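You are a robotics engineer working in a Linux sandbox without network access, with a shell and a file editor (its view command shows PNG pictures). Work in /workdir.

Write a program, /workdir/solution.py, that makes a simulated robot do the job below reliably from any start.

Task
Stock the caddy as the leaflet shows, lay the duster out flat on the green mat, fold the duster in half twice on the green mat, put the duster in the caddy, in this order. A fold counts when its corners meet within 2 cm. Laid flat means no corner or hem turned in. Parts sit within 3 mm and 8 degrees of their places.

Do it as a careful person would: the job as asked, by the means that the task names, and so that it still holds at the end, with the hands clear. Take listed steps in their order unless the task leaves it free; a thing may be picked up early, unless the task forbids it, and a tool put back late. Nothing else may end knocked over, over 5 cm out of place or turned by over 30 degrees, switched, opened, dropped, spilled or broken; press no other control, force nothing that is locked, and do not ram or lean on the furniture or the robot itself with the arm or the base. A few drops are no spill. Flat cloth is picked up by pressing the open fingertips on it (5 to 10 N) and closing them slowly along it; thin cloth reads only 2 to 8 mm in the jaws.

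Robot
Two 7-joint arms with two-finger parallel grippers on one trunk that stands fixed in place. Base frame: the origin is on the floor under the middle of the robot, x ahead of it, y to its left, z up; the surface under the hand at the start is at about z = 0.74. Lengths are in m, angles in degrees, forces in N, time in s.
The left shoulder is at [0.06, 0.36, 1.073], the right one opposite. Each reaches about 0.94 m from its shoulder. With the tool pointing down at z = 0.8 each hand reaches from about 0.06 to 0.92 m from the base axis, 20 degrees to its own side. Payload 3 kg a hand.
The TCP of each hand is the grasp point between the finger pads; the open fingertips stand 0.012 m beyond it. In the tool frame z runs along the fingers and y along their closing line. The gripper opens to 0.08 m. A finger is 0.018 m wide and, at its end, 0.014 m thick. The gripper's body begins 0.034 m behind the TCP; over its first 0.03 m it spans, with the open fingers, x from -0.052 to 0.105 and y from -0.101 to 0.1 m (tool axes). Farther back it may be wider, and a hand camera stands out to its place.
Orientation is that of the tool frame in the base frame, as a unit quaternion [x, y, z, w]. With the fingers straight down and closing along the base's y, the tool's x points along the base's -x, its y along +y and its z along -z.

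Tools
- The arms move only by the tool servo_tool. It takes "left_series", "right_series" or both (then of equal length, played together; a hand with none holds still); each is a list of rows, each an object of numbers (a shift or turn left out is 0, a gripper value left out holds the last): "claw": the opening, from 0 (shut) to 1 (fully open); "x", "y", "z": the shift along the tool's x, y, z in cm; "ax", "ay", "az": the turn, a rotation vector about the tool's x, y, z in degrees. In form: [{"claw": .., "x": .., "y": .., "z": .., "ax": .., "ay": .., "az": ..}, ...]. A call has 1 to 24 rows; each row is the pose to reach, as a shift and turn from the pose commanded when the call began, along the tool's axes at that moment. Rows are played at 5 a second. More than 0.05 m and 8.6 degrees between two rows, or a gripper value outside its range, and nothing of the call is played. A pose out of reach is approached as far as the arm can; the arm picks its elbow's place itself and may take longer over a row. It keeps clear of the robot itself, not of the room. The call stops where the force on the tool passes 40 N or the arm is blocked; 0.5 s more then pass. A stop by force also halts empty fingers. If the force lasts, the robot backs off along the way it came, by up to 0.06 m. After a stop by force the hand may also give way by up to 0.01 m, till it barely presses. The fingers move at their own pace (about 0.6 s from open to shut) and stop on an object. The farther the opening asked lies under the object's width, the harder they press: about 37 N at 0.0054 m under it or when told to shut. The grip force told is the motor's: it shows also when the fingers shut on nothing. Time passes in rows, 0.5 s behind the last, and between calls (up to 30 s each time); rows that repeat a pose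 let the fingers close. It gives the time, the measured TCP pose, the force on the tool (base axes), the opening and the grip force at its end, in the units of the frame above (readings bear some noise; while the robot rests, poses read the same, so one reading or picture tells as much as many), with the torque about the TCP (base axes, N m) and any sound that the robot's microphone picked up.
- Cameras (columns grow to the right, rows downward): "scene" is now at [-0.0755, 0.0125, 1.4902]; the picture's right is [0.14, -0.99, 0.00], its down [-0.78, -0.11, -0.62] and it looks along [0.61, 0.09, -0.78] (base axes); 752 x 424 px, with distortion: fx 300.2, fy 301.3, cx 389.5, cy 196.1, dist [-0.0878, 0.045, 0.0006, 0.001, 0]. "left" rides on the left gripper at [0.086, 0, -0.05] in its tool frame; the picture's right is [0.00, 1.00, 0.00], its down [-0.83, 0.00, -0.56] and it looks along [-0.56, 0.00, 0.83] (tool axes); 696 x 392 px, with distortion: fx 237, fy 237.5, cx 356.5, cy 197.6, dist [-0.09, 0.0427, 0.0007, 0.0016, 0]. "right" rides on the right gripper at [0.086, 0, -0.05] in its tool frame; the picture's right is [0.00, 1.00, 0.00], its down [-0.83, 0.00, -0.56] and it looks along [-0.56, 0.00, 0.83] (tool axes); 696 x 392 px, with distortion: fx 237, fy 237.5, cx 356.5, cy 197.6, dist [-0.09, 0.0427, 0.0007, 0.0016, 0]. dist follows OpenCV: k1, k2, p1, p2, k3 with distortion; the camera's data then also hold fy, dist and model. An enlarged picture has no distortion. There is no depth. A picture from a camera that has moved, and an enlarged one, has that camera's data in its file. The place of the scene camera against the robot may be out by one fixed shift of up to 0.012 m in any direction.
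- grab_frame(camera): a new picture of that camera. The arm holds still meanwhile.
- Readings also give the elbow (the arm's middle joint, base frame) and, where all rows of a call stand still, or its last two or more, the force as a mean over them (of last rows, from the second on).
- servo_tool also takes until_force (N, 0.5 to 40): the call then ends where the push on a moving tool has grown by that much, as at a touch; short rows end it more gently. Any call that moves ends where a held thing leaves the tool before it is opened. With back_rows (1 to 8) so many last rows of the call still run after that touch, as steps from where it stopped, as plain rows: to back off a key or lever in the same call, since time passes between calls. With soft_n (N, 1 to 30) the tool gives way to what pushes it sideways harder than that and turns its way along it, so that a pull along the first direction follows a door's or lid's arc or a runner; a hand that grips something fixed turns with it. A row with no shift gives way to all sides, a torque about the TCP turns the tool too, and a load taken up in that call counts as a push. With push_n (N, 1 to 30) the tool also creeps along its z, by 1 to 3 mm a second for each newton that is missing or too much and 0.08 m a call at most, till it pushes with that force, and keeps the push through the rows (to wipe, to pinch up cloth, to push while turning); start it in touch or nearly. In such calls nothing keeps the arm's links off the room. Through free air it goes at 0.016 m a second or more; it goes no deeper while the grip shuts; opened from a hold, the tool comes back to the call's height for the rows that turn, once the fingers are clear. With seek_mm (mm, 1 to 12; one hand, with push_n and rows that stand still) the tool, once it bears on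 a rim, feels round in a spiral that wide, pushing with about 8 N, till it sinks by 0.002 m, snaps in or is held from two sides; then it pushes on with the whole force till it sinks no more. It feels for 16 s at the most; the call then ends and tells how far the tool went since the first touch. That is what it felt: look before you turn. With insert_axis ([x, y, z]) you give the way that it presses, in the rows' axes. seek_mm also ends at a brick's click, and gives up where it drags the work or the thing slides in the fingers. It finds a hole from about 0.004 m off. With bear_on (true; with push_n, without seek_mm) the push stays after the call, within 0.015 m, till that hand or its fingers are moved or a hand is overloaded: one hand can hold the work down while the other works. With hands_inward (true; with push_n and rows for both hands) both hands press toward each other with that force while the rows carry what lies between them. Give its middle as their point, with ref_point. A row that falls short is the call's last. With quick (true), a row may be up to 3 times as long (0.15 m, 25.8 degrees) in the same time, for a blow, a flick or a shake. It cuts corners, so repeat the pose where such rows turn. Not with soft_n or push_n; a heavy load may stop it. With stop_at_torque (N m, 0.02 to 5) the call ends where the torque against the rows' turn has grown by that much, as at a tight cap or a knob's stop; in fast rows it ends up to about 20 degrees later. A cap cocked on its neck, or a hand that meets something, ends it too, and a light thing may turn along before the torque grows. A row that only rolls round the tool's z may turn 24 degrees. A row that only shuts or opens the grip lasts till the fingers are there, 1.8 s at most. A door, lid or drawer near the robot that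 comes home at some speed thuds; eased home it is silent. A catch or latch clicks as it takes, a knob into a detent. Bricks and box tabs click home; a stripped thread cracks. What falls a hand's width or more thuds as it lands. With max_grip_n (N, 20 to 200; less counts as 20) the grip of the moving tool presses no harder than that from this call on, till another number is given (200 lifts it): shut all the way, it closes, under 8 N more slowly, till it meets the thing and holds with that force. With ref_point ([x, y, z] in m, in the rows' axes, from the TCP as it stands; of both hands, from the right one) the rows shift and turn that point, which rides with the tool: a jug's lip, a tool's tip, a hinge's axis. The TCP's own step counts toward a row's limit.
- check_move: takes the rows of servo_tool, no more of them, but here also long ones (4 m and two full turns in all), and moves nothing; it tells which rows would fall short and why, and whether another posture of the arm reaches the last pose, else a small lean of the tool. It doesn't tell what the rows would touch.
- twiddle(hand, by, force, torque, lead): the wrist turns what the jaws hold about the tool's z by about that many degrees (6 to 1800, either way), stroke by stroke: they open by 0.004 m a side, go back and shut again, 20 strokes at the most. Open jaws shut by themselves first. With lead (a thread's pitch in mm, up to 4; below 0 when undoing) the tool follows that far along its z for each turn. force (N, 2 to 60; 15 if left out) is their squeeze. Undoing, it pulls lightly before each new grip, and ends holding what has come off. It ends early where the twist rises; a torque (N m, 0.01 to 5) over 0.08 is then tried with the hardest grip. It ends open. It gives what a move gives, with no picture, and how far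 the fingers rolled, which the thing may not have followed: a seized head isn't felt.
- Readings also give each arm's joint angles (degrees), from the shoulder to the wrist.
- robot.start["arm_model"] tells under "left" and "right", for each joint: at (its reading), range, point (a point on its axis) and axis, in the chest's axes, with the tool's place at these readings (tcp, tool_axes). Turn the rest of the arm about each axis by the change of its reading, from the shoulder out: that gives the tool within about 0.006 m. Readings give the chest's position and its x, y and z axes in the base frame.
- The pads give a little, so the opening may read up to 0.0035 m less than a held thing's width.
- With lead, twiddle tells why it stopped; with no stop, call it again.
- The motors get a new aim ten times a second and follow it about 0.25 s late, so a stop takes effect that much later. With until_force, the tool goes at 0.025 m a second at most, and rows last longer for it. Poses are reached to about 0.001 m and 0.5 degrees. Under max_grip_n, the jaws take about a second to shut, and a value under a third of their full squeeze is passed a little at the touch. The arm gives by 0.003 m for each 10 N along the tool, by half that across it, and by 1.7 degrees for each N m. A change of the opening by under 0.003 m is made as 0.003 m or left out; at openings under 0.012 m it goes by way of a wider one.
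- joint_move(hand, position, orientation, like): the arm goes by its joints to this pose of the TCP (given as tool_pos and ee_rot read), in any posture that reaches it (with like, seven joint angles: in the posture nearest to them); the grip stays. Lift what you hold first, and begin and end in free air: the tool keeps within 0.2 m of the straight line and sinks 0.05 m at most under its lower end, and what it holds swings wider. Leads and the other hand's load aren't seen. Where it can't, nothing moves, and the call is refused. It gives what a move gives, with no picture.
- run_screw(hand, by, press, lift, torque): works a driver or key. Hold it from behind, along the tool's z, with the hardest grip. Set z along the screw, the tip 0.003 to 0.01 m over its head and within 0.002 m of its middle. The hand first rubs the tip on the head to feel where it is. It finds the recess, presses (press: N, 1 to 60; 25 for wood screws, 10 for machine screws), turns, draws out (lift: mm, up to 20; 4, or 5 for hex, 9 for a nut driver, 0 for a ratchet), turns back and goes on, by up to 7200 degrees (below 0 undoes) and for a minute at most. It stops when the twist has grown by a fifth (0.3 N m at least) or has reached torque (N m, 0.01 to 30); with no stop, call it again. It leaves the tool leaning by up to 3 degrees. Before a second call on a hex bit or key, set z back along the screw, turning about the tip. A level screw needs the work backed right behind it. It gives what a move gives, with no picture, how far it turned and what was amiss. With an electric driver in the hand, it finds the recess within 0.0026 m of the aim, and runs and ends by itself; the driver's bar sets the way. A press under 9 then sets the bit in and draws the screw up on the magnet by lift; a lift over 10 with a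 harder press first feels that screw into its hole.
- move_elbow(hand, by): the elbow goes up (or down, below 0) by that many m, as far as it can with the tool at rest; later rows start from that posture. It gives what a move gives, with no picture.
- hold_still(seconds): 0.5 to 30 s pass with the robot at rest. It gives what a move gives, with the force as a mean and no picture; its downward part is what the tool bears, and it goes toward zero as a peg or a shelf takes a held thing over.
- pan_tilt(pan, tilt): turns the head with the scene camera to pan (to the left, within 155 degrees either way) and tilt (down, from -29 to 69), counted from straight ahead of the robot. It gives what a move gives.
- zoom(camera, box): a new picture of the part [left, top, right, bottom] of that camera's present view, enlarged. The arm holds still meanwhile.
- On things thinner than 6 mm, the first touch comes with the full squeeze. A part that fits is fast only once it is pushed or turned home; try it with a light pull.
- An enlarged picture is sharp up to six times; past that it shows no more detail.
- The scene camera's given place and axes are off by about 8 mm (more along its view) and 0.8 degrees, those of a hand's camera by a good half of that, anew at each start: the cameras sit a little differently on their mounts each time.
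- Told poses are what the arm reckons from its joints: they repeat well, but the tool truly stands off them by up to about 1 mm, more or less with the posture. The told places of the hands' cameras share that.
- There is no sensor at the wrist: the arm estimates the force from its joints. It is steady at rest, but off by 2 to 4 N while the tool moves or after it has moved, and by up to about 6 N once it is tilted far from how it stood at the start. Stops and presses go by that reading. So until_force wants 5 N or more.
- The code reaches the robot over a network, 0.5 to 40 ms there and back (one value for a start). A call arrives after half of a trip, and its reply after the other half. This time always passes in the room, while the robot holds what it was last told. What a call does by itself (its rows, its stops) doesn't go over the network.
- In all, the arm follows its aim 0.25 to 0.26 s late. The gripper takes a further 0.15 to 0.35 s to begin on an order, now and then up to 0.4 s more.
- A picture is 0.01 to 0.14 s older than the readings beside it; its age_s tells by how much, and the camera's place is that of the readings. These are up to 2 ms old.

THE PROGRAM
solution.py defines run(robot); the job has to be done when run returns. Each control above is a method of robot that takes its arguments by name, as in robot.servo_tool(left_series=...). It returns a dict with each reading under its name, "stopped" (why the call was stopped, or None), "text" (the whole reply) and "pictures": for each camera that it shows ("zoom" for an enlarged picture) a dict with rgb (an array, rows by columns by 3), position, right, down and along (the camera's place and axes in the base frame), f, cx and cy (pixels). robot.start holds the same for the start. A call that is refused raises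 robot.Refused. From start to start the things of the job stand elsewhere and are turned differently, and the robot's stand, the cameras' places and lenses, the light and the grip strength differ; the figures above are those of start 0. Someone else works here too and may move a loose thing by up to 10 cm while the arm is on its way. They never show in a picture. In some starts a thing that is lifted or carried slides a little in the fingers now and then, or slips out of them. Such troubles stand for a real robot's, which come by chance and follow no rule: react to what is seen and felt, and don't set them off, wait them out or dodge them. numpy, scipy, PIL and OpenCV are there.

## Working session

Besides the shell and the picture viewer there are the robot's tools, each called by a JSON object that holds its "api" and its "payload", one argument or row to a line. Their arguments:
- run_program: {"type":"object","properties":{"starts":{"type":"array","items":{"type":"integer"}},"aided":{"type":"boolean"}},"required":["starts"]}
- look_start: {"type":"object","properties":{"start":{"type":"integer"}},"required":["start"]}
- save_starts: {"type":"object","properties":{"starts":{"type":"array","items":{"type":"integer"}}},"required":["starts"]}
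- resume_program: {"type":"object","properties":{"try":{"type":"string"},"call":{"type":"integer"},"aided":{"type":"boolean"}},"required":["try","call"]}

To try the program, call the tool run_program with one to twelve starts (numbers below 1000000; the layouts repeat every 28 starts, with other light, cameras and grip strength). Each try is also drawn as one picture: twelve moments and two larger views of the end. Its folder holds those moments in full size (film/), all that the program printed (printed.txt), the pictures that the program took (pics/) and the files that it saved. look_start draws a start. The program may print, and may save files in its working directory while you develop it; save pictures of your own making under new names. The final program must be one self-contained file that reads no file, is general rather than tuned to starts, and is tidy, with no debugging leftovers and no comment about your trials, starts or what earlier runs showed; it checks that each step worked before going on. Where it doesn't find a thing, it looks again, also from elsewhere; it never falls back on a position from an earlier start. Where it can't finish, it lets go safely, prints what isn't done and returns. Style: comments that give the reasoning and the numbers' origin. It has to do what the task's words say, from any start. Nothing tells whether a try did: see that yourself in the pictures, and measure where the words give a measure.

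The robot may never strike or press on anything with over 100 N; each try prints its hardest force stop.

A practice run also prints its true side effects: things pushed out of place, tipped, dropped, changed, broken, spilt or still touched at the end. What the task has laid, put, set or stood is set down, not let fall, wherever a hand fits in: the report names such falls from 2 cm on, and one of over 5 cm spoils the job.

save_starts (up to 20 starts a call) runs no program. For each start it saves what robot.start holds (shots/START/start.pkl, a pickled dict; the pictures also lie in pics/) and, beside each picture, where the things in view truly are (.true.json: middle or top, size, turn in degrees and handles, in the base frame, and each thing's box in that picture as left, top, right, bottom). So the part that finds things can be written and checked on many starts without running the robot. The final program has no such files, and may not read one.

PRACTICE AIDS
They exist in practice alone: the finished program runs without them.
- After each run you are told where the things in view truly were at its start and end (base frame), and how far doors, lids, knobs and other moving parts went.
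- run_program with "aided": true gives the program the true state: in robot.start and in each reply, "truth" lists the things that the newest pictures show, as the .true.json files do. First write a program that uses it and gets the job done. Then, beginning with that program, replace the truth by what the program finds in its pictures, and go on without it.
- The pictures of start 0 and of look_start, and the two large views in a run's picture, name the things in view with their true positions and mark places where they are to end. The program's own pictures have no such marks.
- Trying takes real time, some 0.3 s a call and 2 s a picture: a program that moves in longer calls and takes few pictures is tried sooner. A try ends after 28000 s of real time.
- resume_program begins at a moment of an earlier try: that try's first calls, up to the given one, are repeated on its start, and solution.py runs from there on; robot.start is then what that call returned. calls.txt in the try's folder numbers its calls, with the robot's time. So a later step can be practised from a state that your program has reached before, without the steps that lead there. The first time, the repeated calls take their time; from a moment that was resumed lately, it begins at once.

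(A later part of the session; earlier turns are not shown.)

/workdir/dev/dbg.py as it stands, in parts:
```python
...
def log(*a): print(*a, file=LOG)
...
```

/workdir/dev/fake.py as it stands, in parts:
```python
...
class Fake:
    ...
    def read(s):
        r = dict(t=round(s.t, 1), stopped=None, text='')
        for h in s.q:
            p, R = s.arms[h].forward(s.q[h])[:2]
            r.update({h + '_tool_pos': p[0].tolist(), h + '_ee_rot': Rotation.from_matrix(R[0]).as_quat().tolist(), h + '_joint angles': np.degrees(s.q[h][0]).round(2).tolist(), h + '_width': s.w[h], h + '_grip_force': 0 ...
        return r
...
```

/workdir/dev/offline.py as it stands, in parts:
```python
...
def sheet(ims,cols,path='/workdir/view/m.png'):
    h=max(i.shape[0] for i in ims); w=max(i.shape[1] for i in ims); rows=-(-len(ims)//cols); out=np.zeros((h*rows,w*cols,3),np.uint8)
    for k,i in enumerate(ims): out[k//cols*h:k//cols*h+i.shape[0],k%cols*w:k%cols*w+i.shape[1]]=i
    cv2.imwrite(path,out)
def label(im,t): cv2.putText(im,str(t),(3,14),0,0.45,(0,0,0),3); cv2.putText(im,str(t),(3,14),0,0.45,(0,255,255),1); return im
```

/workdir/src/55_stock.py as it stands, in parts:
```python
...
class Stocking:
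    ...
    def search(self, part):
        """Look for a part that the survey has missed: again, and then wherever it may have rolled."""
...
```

```bash
cd /workdir; python3 dev/seq.py 084 | cut -c1-420; grep -H RESULT runs/084_start*/log.txt | sed 's/runs.084_start//; s/.log.txt//; s/RESULT//' | cut -c1-150
```

```text
084_start31 33 K 53 Tx 49 Tx 48 K 67 K 84 sm 94 sm 93 H 102 sm 104 sm 104 105 ir 106 FLAT 677
084_start36 29 K* 39 T 52 pe 46 S* 77 H 101 sm 101 ir 104 104 FLAT 394
084_start38 35 K 54 T 58 S 104 103 ir 104 FLAT 251
084_start40 29 K 57 T 56 S 92 sm 92 H 103 sm 103 103 ir 104 FLAT 440
084_start49 34 K 67 Tx 67 T* 37 pe 37 S* 30 S 32 K 51 T 44 pe 39 S 74 S 75 K 42 Tx 42 -- 642
084_start53 31 K 46 T 54 S 103 sm 103 sm 103 ir 103 103 104 FLAT 349
084_start57 32 K 48 T* 59 S 63 S 96 sm 90 H 100 sm 102 ir 103 FLAT 489
084_start70 37 K 53 T* 36 pe 31 Sx 31 S 25 S 38 K 50 T* 48 pe 44 S 92 sm 97 sm 97 -- 679
084_start71 30 K 47 T 52 pe 46 S 38 S* 89 sm 87 H 103 sm 104 104 ir 104 104 FLAT 541
084_start76 34 K 58 Tx 58 T 62 S 95 sm 93 H 103 ir 104 FLAT 426
31: sync2 False
31: fold2 gap 14 (13) (0,0,z5) (-1,2,z4) (-5,-9,z8) (-1,0,z11) area 0.273 [134, 132, 129, 129] [2, 10, 1, 1]
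31:   pat gap 16 (15) (0,0,z4) (-2,2,z3) (-6,-10,z3) (5,-1,z9) area 0.272 [133, 132, 130, 128] [2, 8, 1, 2]
31: TRIAL open mat sync 0.034 0.0 0 
31:      pinch gap 22 w 2.3 (18,-2,z2) (17,-5,z3) (0,0,z4) (0,7,z8) tcp z 17
31:      top   gap 209 w 2.3 (86,-67,z13) (90,-61,z17) (0,1,z183) (0,8,z188) tcp z 196
31:      laid  gap 109 w 2.3 (-76,-70,z4) (-74,-67,z3) (0,1,z11) (0,7,z16) tcp z 24
31:   open gap 118 (117) (0,0,z4) (0,-3,z4) (-23,-115,z4) (-16,-116,z14) area 0.360 [123, 181, 133, 176] [9, 5, 0, 4]
31:   pat gap 128 (128) (0,0,z4) (0,-2,z4) (-29,-125,z3) (-20,-121,z9) area 0.373 [123, 177, 135, 188] [7, 2, 0, 5]
36: sync2 True
36: fold2 gap 157 (157) (0,0,z7) (-12,-10,z7) (2,-10,z19) (-34,141,z3) area 0.320 [135, 179, 133, 137] [14, 1, 1, 2]
36:   pat gap 155 (154) (0,0,z6) (-12,-10,z6) (0,-12,z12) (-31,139,z2) area 0.318 [134, 178, 136, 136] [14, 1, 8, 3]
36: NOT NEAT (0.125,) area 0.318 [134. 178. 136. 136.]
38: sync2 True
38: fold2 gap 20 (18) (0,0,z7) (-1,5,z12) (5,8,z19) (6,17,z16) area 0.271 [127, 132, 130, 134] [5, 1, 5, 5]
38:   pat gap 12 (12) (0,0,z6) (-2,5,z10) (0,2,z11) (3,11,z8) area 0.267 [127, 131, 130, 131] [6, 1, 4, 4]
38: TRIAL crease tray sync 0.034 0.04 0 
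38:      pinch gap 16 w 4.8 (-102,59,z4) (-100,61,z10) (-103,59,z11) (-87,58,z8) tcp z 16
38:      top   gap 67 w 2.6 (17,49,z45) (16,53,z60) (-10,59,z60) (-14,68,z100) tcp z 184
38:      laid  gap 33 w 2.6 (-73,46,z8) (-76,55,z10) (-103,53,z7) (-73,66,z16) tcp z 28
38:   crease gap 35 (35) (0,0,z7) (-9,-8,z10) (-7,-34,z8) (-18,-14,z16) area 0.217 [117, 118, 120, 119] [9, 15, 3, 11]
40: sync2 False
40: fold2 gap 30 (25) (0,0,z6) (-4,-2,z7) (-12,2,z7) (-4,22,z24) area 0.271 [138, 129, 127, 127] [4, 4, 1, 2]
40:   pat gap 17 (12) (0,0,z6) (-3,-2,z7) (-11,1,z5) (-6,9,z18) area 0.270 [137, 129, 128, 126] [3, 4, 1, 2]
40: TRIAL crease tray sync 0.034 0.04 0 
40:      pinch gap 21 w 2.3 (-93,58,z6) (-95,62,z7) (-86,72,z5) (-76,66,z16) tcp z 16
40:      top   gap 50 w 2.3 (2,47,z56) (-6,54,z55) (-26,61,z79) (-31,47,z92) tcp z 184
40:      laid  gap 35 w 2.3 (-99,52,z10) (-107,56,z10) (-82,76,z7) (-75,64,z23) tcp z 28
40:   crease gap 34 (32) (0,0,z10) (-4,-7,z10) (-22,16,z7) (-12,23,z22) area 0.281 [153, 129, 122, 135] [19, 5, 1, 3]
53: sync2 True
53: fold2 gap 22 (18) (0,0,z3) (-5,9,z6) (12,6,z19) (6,12,z15) area 0.271 [137, 130, 130, 127] [8, 9, 2, 4]
53:   pat gap 22 (19) (0,0,z3) (-6,9,z6) (12,4,z16) (4,9,z9) area 0.271 [136, 128, 130, 129] [8, 7, 2, 3]
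53: TRIAL crease mat sync 0.034 0.0 0 
53:      pinch gap 20 w 10.5 (-99,60,z3) (-99,62,z4) (-101,44,z15) (-95,53,z9) tcp z 16
53:      top   gap 57 w 10.5 (22,53,z7) (0,64,z21) (-15,53,z34) (-21,58,z44) tcp z 143
53:      laid  gap 60 w 10.5 (-49,38,z4) (-105,62,z5) (-95,51,z13) (-91,59,z14) tcp z 24
53:   crease gap 60 (60) (0,0,z4) (-21,-55,z4) (-12,-46,z12) (-20,-43,z14) area 0.254 [131, 125, 130, 120] [3, 8, 2, 3]
53: TRIAL open mat sync 0.034 0.0 0 
53:      pinch gap 65 w 2.1 (-28,-18,z3) (31,7,z7) (0,2,z10) (1,6,z15) tcp z 17
53:      top   gap 228 w 2.1 (110,-39,z3) (137,-27,z15) (1,2,z190) (0,6,z194) tcp z 196
53:      laid  gap 72 w 2.1 (-50,-41,z2) (-21,-26,z3) (1,2,z17) (0,6,z22) tcp z 24
53:   open gap 73 (72) (0,0,z2) (-8,-27,z3) (-2,-68,z10) (-6,-71,z16) area 0.256 [125, 104, 151, 148] [14, 6, 15, 7]
53:   pat gap 105 (105) (0,0,z2) (-9,-31,z3) (7,-85,z9) (-20,-102,z3) area 0.287 [125, 124, 145, 160] [7, 2, 13, 4]
53: TRIAL closed mat sync 0.034 0.0 0 
53:      pinch gap 97 w 2.7 (-94,34,z3) (-112,19,z3) (-137,-35,z9) (-164,-33,z3) tcp z 16
53:      top   gap 100 w 2.7 (20,59,z80) (4,37,z62) (11,11,z9) (-25,1,z13) tcp z 196
53:      laid  gap 95 w 2.9 (-68,63,z3) (-99,40,z5) (-150,15,z5) (-152,28,z8) tcp z 23
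53:   closed gap 113 (112) (0,0,z3) (-13,-38,z4) (-42,-86,z7) (-56,-95,z16) area 0.312 [122, 168, 128, 148] [4, 4, 10, 4]
57: sync2 False
57: fold2 gap 49 (35) (0,0,z3) (0,0,z10) (15,-16,z3) (21,18,z38) area 0.265 [126, 133, 129, 133] [15, 12, 2, 1]
57:   pat gap 35 (34) (0,0,z3) (-1,0,z5) (14,-29,z3) (-2,-34,z8) area 0.285 [126, 139, 132, 140] [6, 2, 2, 2]
57: NOT NEAT (0.125,) area 0.285 [126. 139. 132. 140.]
71: NOT NEAT (0.25,) area 0.531 [127. 253. 129. 264.]
76: sync2 True
76: fold2 gap 27 (26) (0,0,z3) (-1,2,z3) (4,-9,z14) (4,17,z20) area 0.269 [129, 127, 127, 137] [6, 4, 0, 0]
76:   pat gap 23 (23) (0,0,z3) (-1,2,z3) (4,-10,z11) (1,12,z16) area 0.271 [128, 127, 129, 137] [6, 4, 0, 1]
76: TRIAL open tray sync 0.034 0.0 0 
76:      pinch gap 30 w 1.9 (25,-7,z3) (22,-10,z3) (0,0,z18) (0,-14,z20) tcp z 17
76:      top   gap 236 w 1.9 (143,-10,z10) (139,-10,z14) (0,1,z196) (0,-14,z197) tcp z 195
76:      laid  gap 36 w 1.9 (-21,-10,z7) (-24,-13,z7) (0,1,z30) (0,-14,z32) tcp z 28
76:   open gap 46 (46) (0,0,z7) (0,3,z7) (-24,-35,z9) (-21,-13,z22) area 0.294 [148, 107, 148, 170] [22, 4, 17, 5]
76:   pat gap 46 (46) (0,0,z7) (0,3,z7) (-24,-35,z9) (-24,-14,z15) area 0.291 [146, 106, 147, 169] [21, 3, 18, 6]
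76: TRIAL closed mat sync 0.034 0.0 0 from tray
76:   infeasible
76: TRIAL crease mat sync 0.034 0.0 0 from tray
76:   infeasible
```

```bash
cd /workdir; ls runs/075_start0 | head -20 | tr '\n' ' '; ls -d src_bak* | tr '\n' ' '; for r in $(ls -d runs/0[67]*_start* runs/080_start*); do [ -f $r/log.txt ] && grep -q "RESULT stow" $r/log.txt && python3 - $r <<'E'
import sys,re
L=open(sys.argv[1]+'/log.txt').read().split('\n'); prev=None; w=None
for l in L:
    m=re.search(r'pinch \w+ True w ([\d.]+)',l)
    if m: w=m.group(1)
    if 'let go' in l: lg=re.findall(r"', ([\d.]+), \[",l)
    if l.startswith('RESULT') and 'gap' in l:
        if re.match(r'RESULT stow gap',l): print(sys.argv[1][5:], re.sub(r' (mid|area).*','',prev[prev.index('gap'):]), '-> w',w,lg, re.sub(r' (mid|area).*','',l[l.index('gap'):]))
        prev=l
E
done
```

```text
calls.txt film film.png log.txt pics printed.txt setup.pkl solution.py t01.jpg t02.jpg t03.jpg t04.jpg t05.jpg t06.jpg t07.jpg t08.jpg t09.jpg t10.jpg t11.jpg t12.jpg src_bak_035 src_bak_055 src_bak_056 src_bak_065 src_bak_070 src_bak_074 src_bak_078 src_bak_079 src_bak_080 src_bak_081 072_start5 gap 15 (15) [[0, 0, 10], [-8, 6, 10], [5, -2, 13], [-5, -2, 15]] -> w 8.0 ['3.2'] gap 13 (12) [[0, 0, 11], [-5, 4, 11], [4, -5, 14], [-4, -2, 16]]
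073_start5 gap 13 (12) [[0, 0, 10], [7, -5, 11], [2, -5, 16], [11, -5, 17]] -> w 9.6 ['9.2'] gap 10 (10) [[0, 0, 12], [-3, 2, 12], [1, 9, 14], [-1, -1, 15]]
074_start5 gap 41 (36) [[0, 0, 7], [11, -6, 9], [0, -1, 16], [18, 30, 29]] -> w 4.0 ['4.0'] gap 19 (19) [[0, 0, 9], [12, -15, 12], [11, -10, 18], [-2, -11, 19]]
075_start0 gap 17 (13) (0,0,z6) (-11,-6,z7) (-11,0,z10) (1,-4,z18) -> w 3.1 ['2.9'] gap 17 (12) (0,0,z12) (-1,-11,z10) (-6,0,z16) (1,0,z24)
075_start1 gap 50 (50) (0,0,z2) (-11,-4,z13) (-25,-7,z14) (23,6,z9) -> w 2.8 ['2.8'] gap 51 (50) (0,0,z7) (-12,4,z19) (-23,2,z21) (24,18,z11)
075_start11 gap 16 (8) (0,0,z3) (-1,2,z9) (0,-1,z11) (5,4,z18) -> w 9.0 ['3.0'] gap 19 (11) (0,0,z7) (0,1,z14) (0,-3,z16) (9,1,z24)
075_start14 gap 18 (8) (0,0,z3) (-1,3,z7) (1,0,z15) (3,-2,z21) -> w 8.8 ['3.2'] gap 20 (2) (0,0,z7) (-1,1,z10) (0,1,z17) (0,0,z27)
075_start15 gap 76 (76) (0,0,z3) (-52,-50,z3) (-49,-54,z3) (-51,-52,z5) -> w 8.0 ['2.9'] gap 10 (10) (0,0,z9) (-8,1,z7) (-8,0,z8) (-10,3,z11)
075_start2 gap 29 (24) (0,0,z2) (-15,-18,z12) (-11,-2,z8) (-12,-20,z19) -> w 7.2 ['3.0'] gap 22 (11) (0,0,z7) (0,0,z17) (0,11,z16) (0,0,z29)
075_start20 gap 33 (32) (0,0,z3) (-1,7,z3) (-1,-15,z3) (4,-24,z13) -> w 8.6 ['2.9'] gap 25 (25) (0,0,z7) (0,2,z8) (-7,0,z7) (10,-17,z12)
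075_start23 gap 27 (19) (0,0,z3) (0,-2,z3) (0,-7,z11) (7,-17,z23) -> w 7.0 ['6.7'] gap 29 (24) (0,0,z7) (-1,3,z7) (0,-8,z13) (8,-18,z24)
075_start9 gap 22 (20) (0,0,z9) (-1,-8,z10) (-3,4,z8) (8,-10,z17) -> w 2.7 ['2.7'] gap 17 (14) (0,0,z13) (-2,-6,z14) (-5,2,z11) (4,-5,z21)
079_start0 gap 8 (7) (0,0,z5) (-4,2,z3) (-2,4,z3) (-4,5,z3) -> w 10.2 ['9.9'] gap 15 (15) (0,0,z7) (-1,0,z6) (0,12,z7) (0,15,z7)
079_start11 gap 29 (29) (0,0,z15) (-5,2,z10) (9,-11,z3) (-8,11,z9) -> w 3.0 ['3.0'] gap 29 (29) (0,0,z16) (-9,14,z15) (3,-11,z10) (-11,8,z7)
079_start14 gap 22 (14) (0,0,z20) (-3,-3,z17) (-9,2,z3) (-10,7,z3) -> w 3.4 ['3.4'] gap 31 (26) (0,0,z25) (-10,4,z14) (-13,20,z8) (-11,1,z7)
079_start15 gap 32 (31) (0,0,z24) (0,0,z9) (-8,-4,z3) (8,23,z2) -> w 7.1 ['6.3'] gap 29 (25) (0,0,z23) (-2,0,z10) (-11,5,z7) (0,25,z8)
079_start2 gap 55 (55) (0,0,z3) (-26,37,z11) (-31,26,z3) (-44,31,z3) -> w 8.7 ['3.6'] gap 53 (53) (0,0,z7) (-29,43,z11) (-34,29,z7) (-41,33,z7)
079_start20 gap 20 (20) (0,0,z22) (7,0,z6) (-8,-11,z9) (-4,3,z8) -> w 2.9 ['2.7'] gap 20 (18) (0,0,z25) (6,9,z10) (-11,3,z18) (-6,8,z13)
079_start23 gap 31 (24) (0,0,z21) (-4,0,z18) (-14,4,z3) (-12,21,z2) -> w 8.6 ['4.4'] gap 16 (13) (0,0,z20) (-8,10,z17) (-12,1,z9) (-7,0,z7)
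079_start3 gap 28 (24) (0,0,z20) (0,-4,z5) (-8,5,z11) (-18,10,z3) -> w 7.7 ['3.0'] gap 26 (21) (0,0,z25) (0,-7,z9) (-7,0,z15) (-18,2,z7)
079_start5 gap 11 (11) (0,0,z11) (-5,9,z11) (-8,1,z7) (-8,1,z3) -> w 11.6 ['11.2'] gap 31 (30) (0,0,z10) (-9,23,z15) (-12,9,z10) (-11,-6,z7)
079_start7 gap 36 (36) (0,0,z7) (-26,5,z3) (-13,34,z9) (-20,6,z3) -> w 7.5 ['6.7'] gap 54 (54) (0,0,z19) (-40,19,z10) (-29,45,z15) (-34,15,z7)
079_start9 gap 28 (11) (0,0,z29) (-2,-3,z21) (-11,2,z3) (-2,4,z3) -> w 3.4 ['3.4'] gap 22 (20) (0,0,z26) (-9,11,z18) (-15,2,z15) (-12,-9,z11)
080_start10 gap 34 (33) (0,0,z3) (-14,-14,z3) (1,-14,z5) (-8,-31,z11) -> w 9.5 ['8.0'] gap 32 (32) (0,0,z6) (0,-7,z7) (11,-30,z7) (-2,-13,z21)
080_start12 gap 27 (27) (0,0,z3) (0,-17,z3) (5,-3,z16) (17,-20,z4) -> w 3.0 ['3.0'] gap 24 (24) (0,0,z7) (0,-19,z7) (5,-1,z21) (14,-18,z10)
080_start14 gap 15 (15) (0,0,z3) (0,5,z4) (-6,-8,z5) (-5,-5,z10) -> w 7.2 ['5.4'] gap 41 (41) (0,0,z7) (1,15,z7) (11,-24,z10) (13,-20,z14)
080_start16 gap 8 (8) (0,0,z3) (0,2,z3) (-2,4,z3) (-1,7,z7) -> w 3.4 ['3.2'] gap 18 (18) (0,0,z8) (7,-3,z8) (-2,7,z8) (-5,11,z12)
080_start21 gap 15 (13) (0,0,z3) (-1,3,z5) (-2,5,z11) (-1,13,z9) -> w 10.8 ['8.6'] gap 13 (11) (0,0,z7) (0,0,z9) (-3,6,z16) (-2,10,z15)
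080_start25 gap 14 (7) (0,0,z3) (0,-2,z7) (-6,0,z14) (-7,1,z15) -> w 8.7 ['8.4'] gap 19 (15) (0,0,z7) (0,-1,z13) (-4,1,z20) (-10,9,z20)
080_start8 gap 195 (195) (0,0,z3) (1,19,z11) (10,6,z10) (-31,193,z4) -> w 1.9 ['1.9'] gap 142 (140) (0,0,z29) (9,4,z27) (12,-11,z32) (31,127,z8)
```

```bash
cd /workdir; python3 - <<'E'
exec(open('/workdir/dev/offline.py').read())
import glob
ims=[label(cv2.resize(cv2.imread(f),None,fx=330/cv2.imread(f).shape[0],fy=330/cv2.imread(f).shape[0]),f[14:]) for f in sorted(glob.glob('runs/084_start*/hang*.jpg'))]
sheet(ims,4)
E
```

```text
(no output)
```

View /workdir/view/m.png

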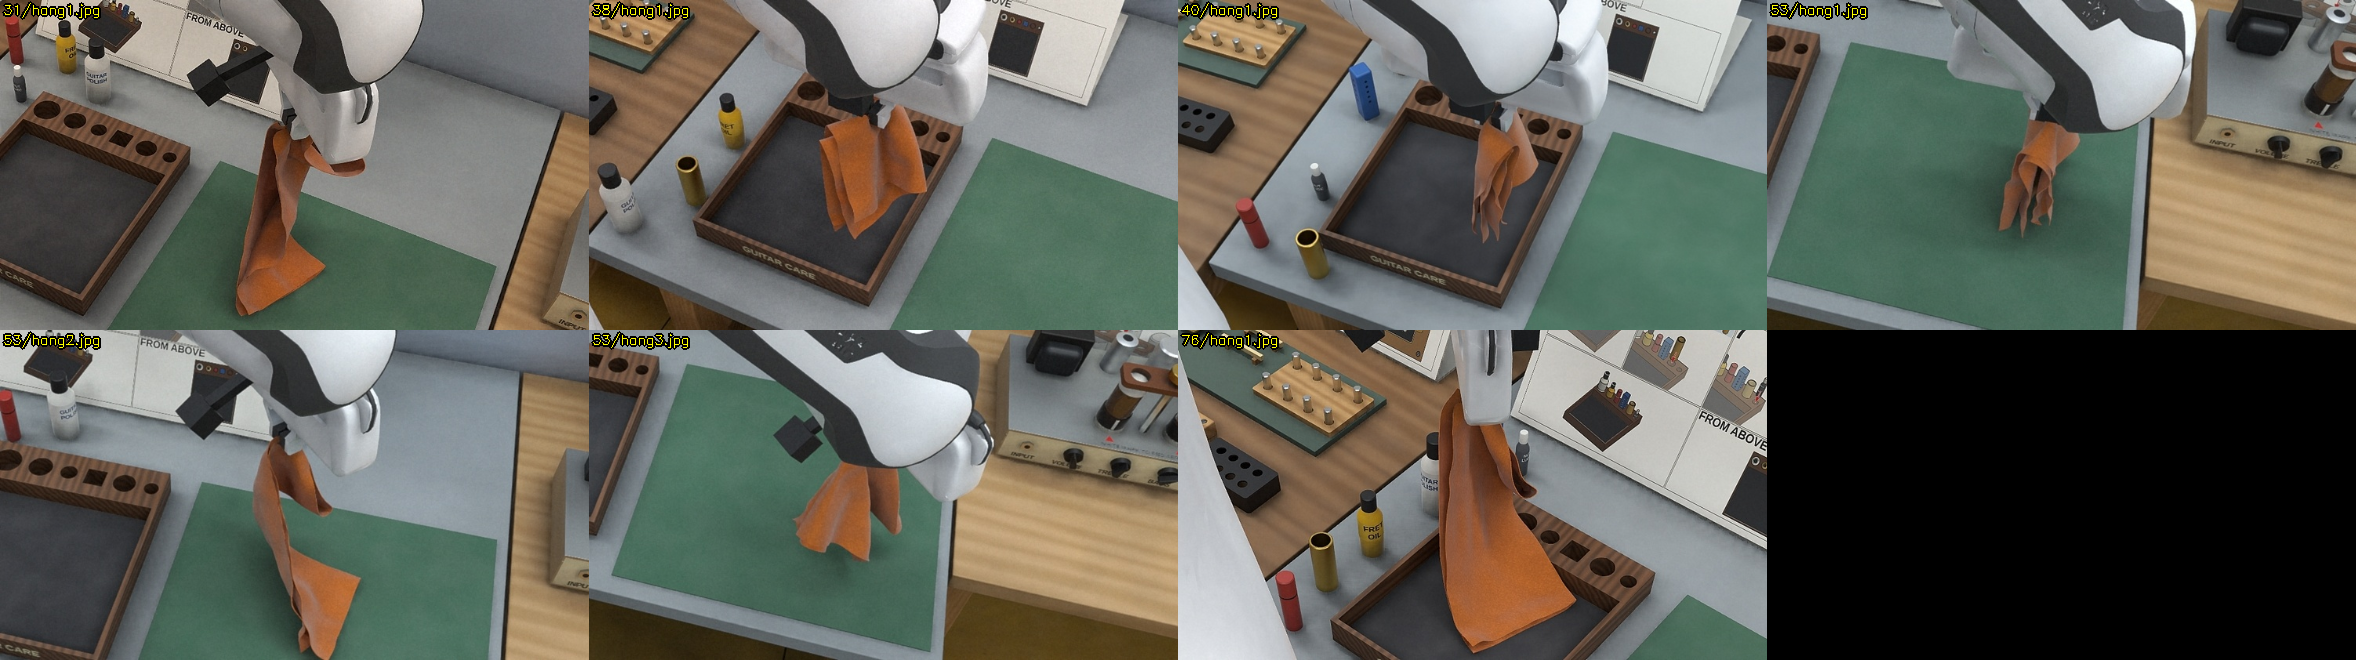

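```bash
cd /workdir; for r in 075_start0 079_start0 080_start14; do echo "== $r"; python3 - $r <<'E'
import sys,re
s=open('/workdir/runs/%s/solution.py'%sys.argv[1]).read()
for name in ('stow',):
    for m in re.finditer(r'\n *def %s_?\(.*?(?=\n *def |\n\n\n)'%name,s,re.S): print(m.group(0))
print(re.findall(r'\nTUNE.*',s)); print(re.findall(r'\n.*tilt = .*',s))
E
done; grep -h "VARIANT" runs/075_start*/log.txt runs/079_start*/log.txt runs/080_start*/log.txt | cut -c1-170
```

```text
== 075_start0

    def stow(self):
        """Take the folded duster by the middle of its last fold and draw it over the rim into the tray.

        It stays low and trails behind the hand, so that all its layers keep their places."""
        rig, shape, caddy, hold = self.rig, self.shape, self.stocking.caddy, TUNE["hold3"]
        k = shape.facing(self.creases[int(self.creases[1][1] > self.creases[0][1] - 0.3)])
        inward = leftward(unit(shape.sides[k]))
        grip = hem_grip(shape.nearest(shape.middles[k]), inward, hold, 4)
        onward, low, top = way(caddy.turn + 90), SKIM + FELT - MAT_TOP + 3 * LAYER, TUNE["top3"]
        end = caddy.place(caddy.TRAY_MIDDLE - [0.015, 0], 0)[:2] + (SIDE / 4 - hold + 0.018) * onward
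        # A Bezier curve that leaves the way the fold faces and meets the rim squarely.
        knots = np.array([grip.point, grip.point - 0.06 * inward, end - 0.2 * onward, end - 0.13 * onward])
        steps = [(grip.point - 0.004 * inward, 0.032, 0)]
        for t in (0.2, 0.4, 0.6, 0.8, 1):
            lead = [(1 - t) ** 2, 2 * t * (1 - t), t * t] @ np.diff(knots, axis=0)
            xy = [(1 - t) ** 3, 3 * t * (1 - t) ** 2, 3 * t * t * (1 - t), t ** 3] @ knots
            steps.append((xy, top if (end - xy) @ onward < 0.24 else 0.038, wrap(heading(lead) - heading(-inward))))
        steps += [(end + beyond * onward, z, steps[-1][2]) for beyond, z in ((-0.09, top - 0.005), (-0.03, low + 0.008), (0, low))]
        costs, picks = self.rate([[stations(grip, steps)]], ["tray"])
        if costs[0] > self.LIMIT:
            raise Unfinished("the hands can't get into the tray")
        (hand, path, _), = picks[0]
        if self.take([grip], picks[0]):
            self.carry({hand: path[1:]}, 0.07, ease=4)
            self.let_go([hand])
            self.creases = [way(heading(crease) + steps[-1][2]) for crease in self.creases]
        self.look(rig.pose(hand)[0][:2])
["\nTUNE = dict({'from': 0.07}, moves=14, same=20, hold2=0.034, bias2=0.0, over2=0.005, hold3=0.034, top3=0.075, lean=0.01, narrow=1, skim=0.005, light=0.001,"]
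['\n            tilt = landing(grip)[1]', '\n        shape, choices, hold, early, tilt = self.shape, [], TUNE["hold2"], TUNE["early2"], TUNE["tilt2"]']
== 079_start0

    def stow(self):
        """Take the folded duster by the middle of its last fold and draw it over the rim into the tray.

        It stays low and trails behind the hand, so that all its layers keep their places."""
        rig, shape, caddy, hold = self.rig, self.shape, self.stocking.caddy, TUNE["hold3"]
        k = shape.facing(self.creases[int(self.creases[1][1] > self.creases[0][1] - 0.3)])
        inward = leftward(unit(shape.sides[k]))
        grip = hem_grip(shape.nearest(shape.middles[k]), inward, hold, 4)
        onward, low, top = way(caddy.turn + 90), SKIM + FELT - MAT_TOP + 3 * LAYER, TUNE["top3"]
        end = caddy.place(caddy.TRAY_MIDDLE - [0.015, 0], 0)[:2] + (SIDE / 4 - hold + 0.018) * onward
        # A Bezier curve that leaves the way the fold faces and meets the rim squarely.
        knots = np.array([grip.point, grip.point - 0.06 * inward, end - 0.2 * onward, end - 0.13 * onward])
        steps = [(grip.point - 0.004 * inward, 0.032, 0)]
        for t in (0.2, 0.4, 0.6, 0.8, 1):
            lead = [(1 - t) ** 2, 2 * t * (1 - t), t * t] @ np.diff(knots, axis=0)
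            xy = [(1 - t) ** 3, 3 * t * (1 - t) ** 2, 3 * t * t * (1 - t), t ** 3] @ knots
            steps.append((xy, top if (end - xy) @ onward < 0.24 else 0.038, wrap(heading(lead) - heading(-inward))))
        steps += [(end + beyond * onward, z, steps[-1][2]) for beyond, z in ((-0.09, top - 0.005), (-0.03, low + 0.008), (0, low))]
        costs, picks = self.rate([[stations(grip, steps)]], ["tray"])
        if costs[0] > self.LIMIT:
            raise Unfinished("the hands can't get into the tray")
        (hand, path, _), = picks[0]
        if self.take([grip], picks[0]):
            self.carry({hand: path[1:]}, 0.07, ease=4)
            self.let_go([hand])
            self.creases = [way(heading(crease) + steps[-1][2]) for crease in self.creases]
        self.look(rig.pose(hand)[0][:2])
["\nTUNE = dict({'from': 0.07}, moves=14, same=20, hold2=0.034, bias2=0.0, over2=0.005, hold3=0.034, top3=0.095, lean=0.01, narrow=1, skim=0.005, light=0.001,"]
['\n            tilt = landing(grip)[1]']
== 080_start14

    def stow(self):
        """Take the folded duster by the middle of a folded edge and draw it over the rim into the tray.
        It trails behind the hand, so that all its layers keep their places. False if the arms can't."""
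        shape, caddy, hold, choices = self.shape, self.stocking.caddy, TUNE["hold3"], []
        onward, low, top = way(caddy.turn + 90), SKIM + FELT - MAT_TOP + 3 * LAYER, 0.129 - hold
        end = caddy.place(caddy.TRAY_MIDDLE - [0.015, 0], 0)[:2] + (SIDE / 4 - hold + 0.018) * onward
        for crease, penalty in zip(self.creases, (0.6, 0)):
            k = shape.facing(crease)
            inward = leftward(unit(shape.sides[k]))
            grip = hem_grip(shape.nearest(shape.middles[k]), inward, hold)
            # A Bezier curve that leaves the way the edge faces and meets the rim squarely.
            knots = np.array([grip.point, grip.point - 0.06 * inward, end - 0.2 * onward, end - 0.13 * onward])
            steps = [(grip.point - 0.004 * inward, 0.032, 0)]
            for t in (0.2, 0.4, 0.6, 0.8, 1):
                lead = [(1 - t) ** 2, 2 * t * (1 - t), t * t] @ np.diff(knots, axis=0)
                xy = [(1 - t) ** 3, 3 * t * (1 - t) ** 2, 3 * t * t * (1 - t), t ** 3] @ knots
                turn = steps[-1][2] + wrap(heading(lead) - heading(-inward) - steps[-1][2])
                steps.append((xy, top if (end - xy) @ onward < 0.24 else 0.038, turn))
            steps += [(end - before * onward, z, turn) for before, z in ((0.09, top - 0.005), (0.03, low + 0.008), (0, low))]
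            choices.append(([(grip, steps)], [way(heading(each) + turn) for each in self.creases], penalty - 2 * crease @ onward))
        return self.fold(choices, None, lambda crease: ())

['\nTUNE = dict(hold2=0.028, bias2=-0.02, short2=0.01, hold3=0.034, after2=[("skim",)], after3=[("skim",)])']
['\n            tilt = 1.5 * grip.edge   # so that the finger on the mat and the one on the cloth press alike']
VARIANT 1 moves=18, top3=0.095, tilt2=20, ops=[(0.02,False),(0,True)]
VARIANT 1 moves=18, top3=0.095, tilt2=20, ops=[(0.02,False),(0,True)]
VARIANT 1 moves=18, top3=0.095, tilt2=20, ops=[(0.02,False),(0,True)]
VARIANT 1 moves=18, top3=0.095, tilt2=20, ops=[(0.02,False),(0,True)]
VARIANT 0 moves=18, top3=0.095, tilt2=35, ops=[(0,True),(0.02,False)]
VARIANT 0 moves=18, top3=0.095, tilt2=35, ops=[(0,True),(0.02,False)]
VARIANT 0 moves=18, top3=0.095, tilt2=35, ops=[(0,True),(0.02,False)]
VARIANT 0 moves=18, top3=0.095, tilt2=35, ops=[(0,True),(0.02,False)]
VARIANT 1 moves=18, top3=0.095, tilt2=20, ops=[(0.02,False),(0,True)]
VARIANT 0 moves=18, top3=0.095, tilt2=35, ops=[(0,True),(0.02,False)]
VARIANT 0 moves=18, top3=0.095, tilt2=35, ops=[(0,True),(0.02,False)]
VARIANT 1 moves=18, top3=0.095, tilt2=20, ops=[(0.02,False),(0,True)]
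VARIANT 2 moves=20, hold2=0.028, bias2=-0.02, arch=HIGH, ops="skim turn_over stow"
VARIANT 1 moves=20, hold2=0.026, bias2=-0.03, arch=MID, ops="skim crimp skim turn_over stow"
VARIANT 2 moves=20, hold2=0.028, bias2=-0.02, arch=HIGH, ops="skim turn_over stow"
VARIANT 1 moves=20, hold2=0.026, bias2=-0.03, arch=MID, ops="skim crimp skim turn_over stow"
VARIANT 0 moves=20, hold2=0.026, bias2=-0.03, ops="skim turn_over crimp skim stow"
VARIANT 1 moves=20, hold2=0.026, bias2=-0.03, arch=MID, ops="skim crimp skim turn_over stow"
VARIANT 1 moves=20, hold2=0.026, bias2=-0.03, arch=MID, ops="skim crimp skim turn_over stow"
VARIANT 0 moves=20, hold2=0.026, bias2=-0.03, ops="skim turn_over crimp skim stow"
VARIANT 2 moves=20, hold2=0.028, bias2=-0.02, arch=HIGH, ops="skim turn_over stow"
VARIANT 2 moves=20, hold2=0.028, bias2=-0.02, arch=HIGH, ops="skim turn_over stow"
VARIANT 0 moves=20, hold2=0.026, bias2=-0.03, ops="skim turn_over crimp skim stow"
VARIANT 0 moves=20, hold2=0.026, bias2=-0.03, ops="skim turn_over crimp skim stow"
VARIANT 2 after2=[("skim",),("press",0.028,0.006)], hold3=0.028, after3=[("skim",),("press",0.028,0.006)]
VARIANT 0 after2=[("skim",),("press",0.004,0)], after3=[("skim",),("press",0.004,0)]
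VARIANT 1 after2=[("skim",),("press",0.024,0)], hold3=0.024, after3=[("skim",),("press",0.024,0)]
VARIANT 1 after2=[("skim",),("press",0.024,0)], hold3=0.024, after3=[("skim",),("press",0.024,0)]
VARIANT 0 after2=[("skim",),("press",0.004,0)], after3=[("skim",),("press",0.004,0)]
VARIANT 1 after2=[("skim",),("press",0.024,0)], hold3=0.024, after3=[("skim",),("press",0.024,0)]
VARIANT 2 after2=[("skim",),("press",0.028,0.006)], hold3=0.028, after3=[("skim",),("press",0.028,0.006)]
VARIANT 2 after2=[("skim",),("press",0.028,0.006)], hold3=0.028, after3=[("skim",),("press",0.028,0.006)]
VARIANT 0 after2=[("skim",),("press",0.004,0)], after3=[("skim",),("press",0.004,0)]
VARIANT 1 after2=[("skim",),("press",0.024,0)], hold3=0.024, after3=[("skim",),("press",0.024,0)]
VARIANT 2 after2=[("skim",),("press",0.028,0.006)], hold3=0.028, after3=[("skim",),("press",0.028,0.006)]
VARIANT 0 after2=[("skim",),("press",0.004,0)], after3=[("skim",),("press",0.004,0)]
```

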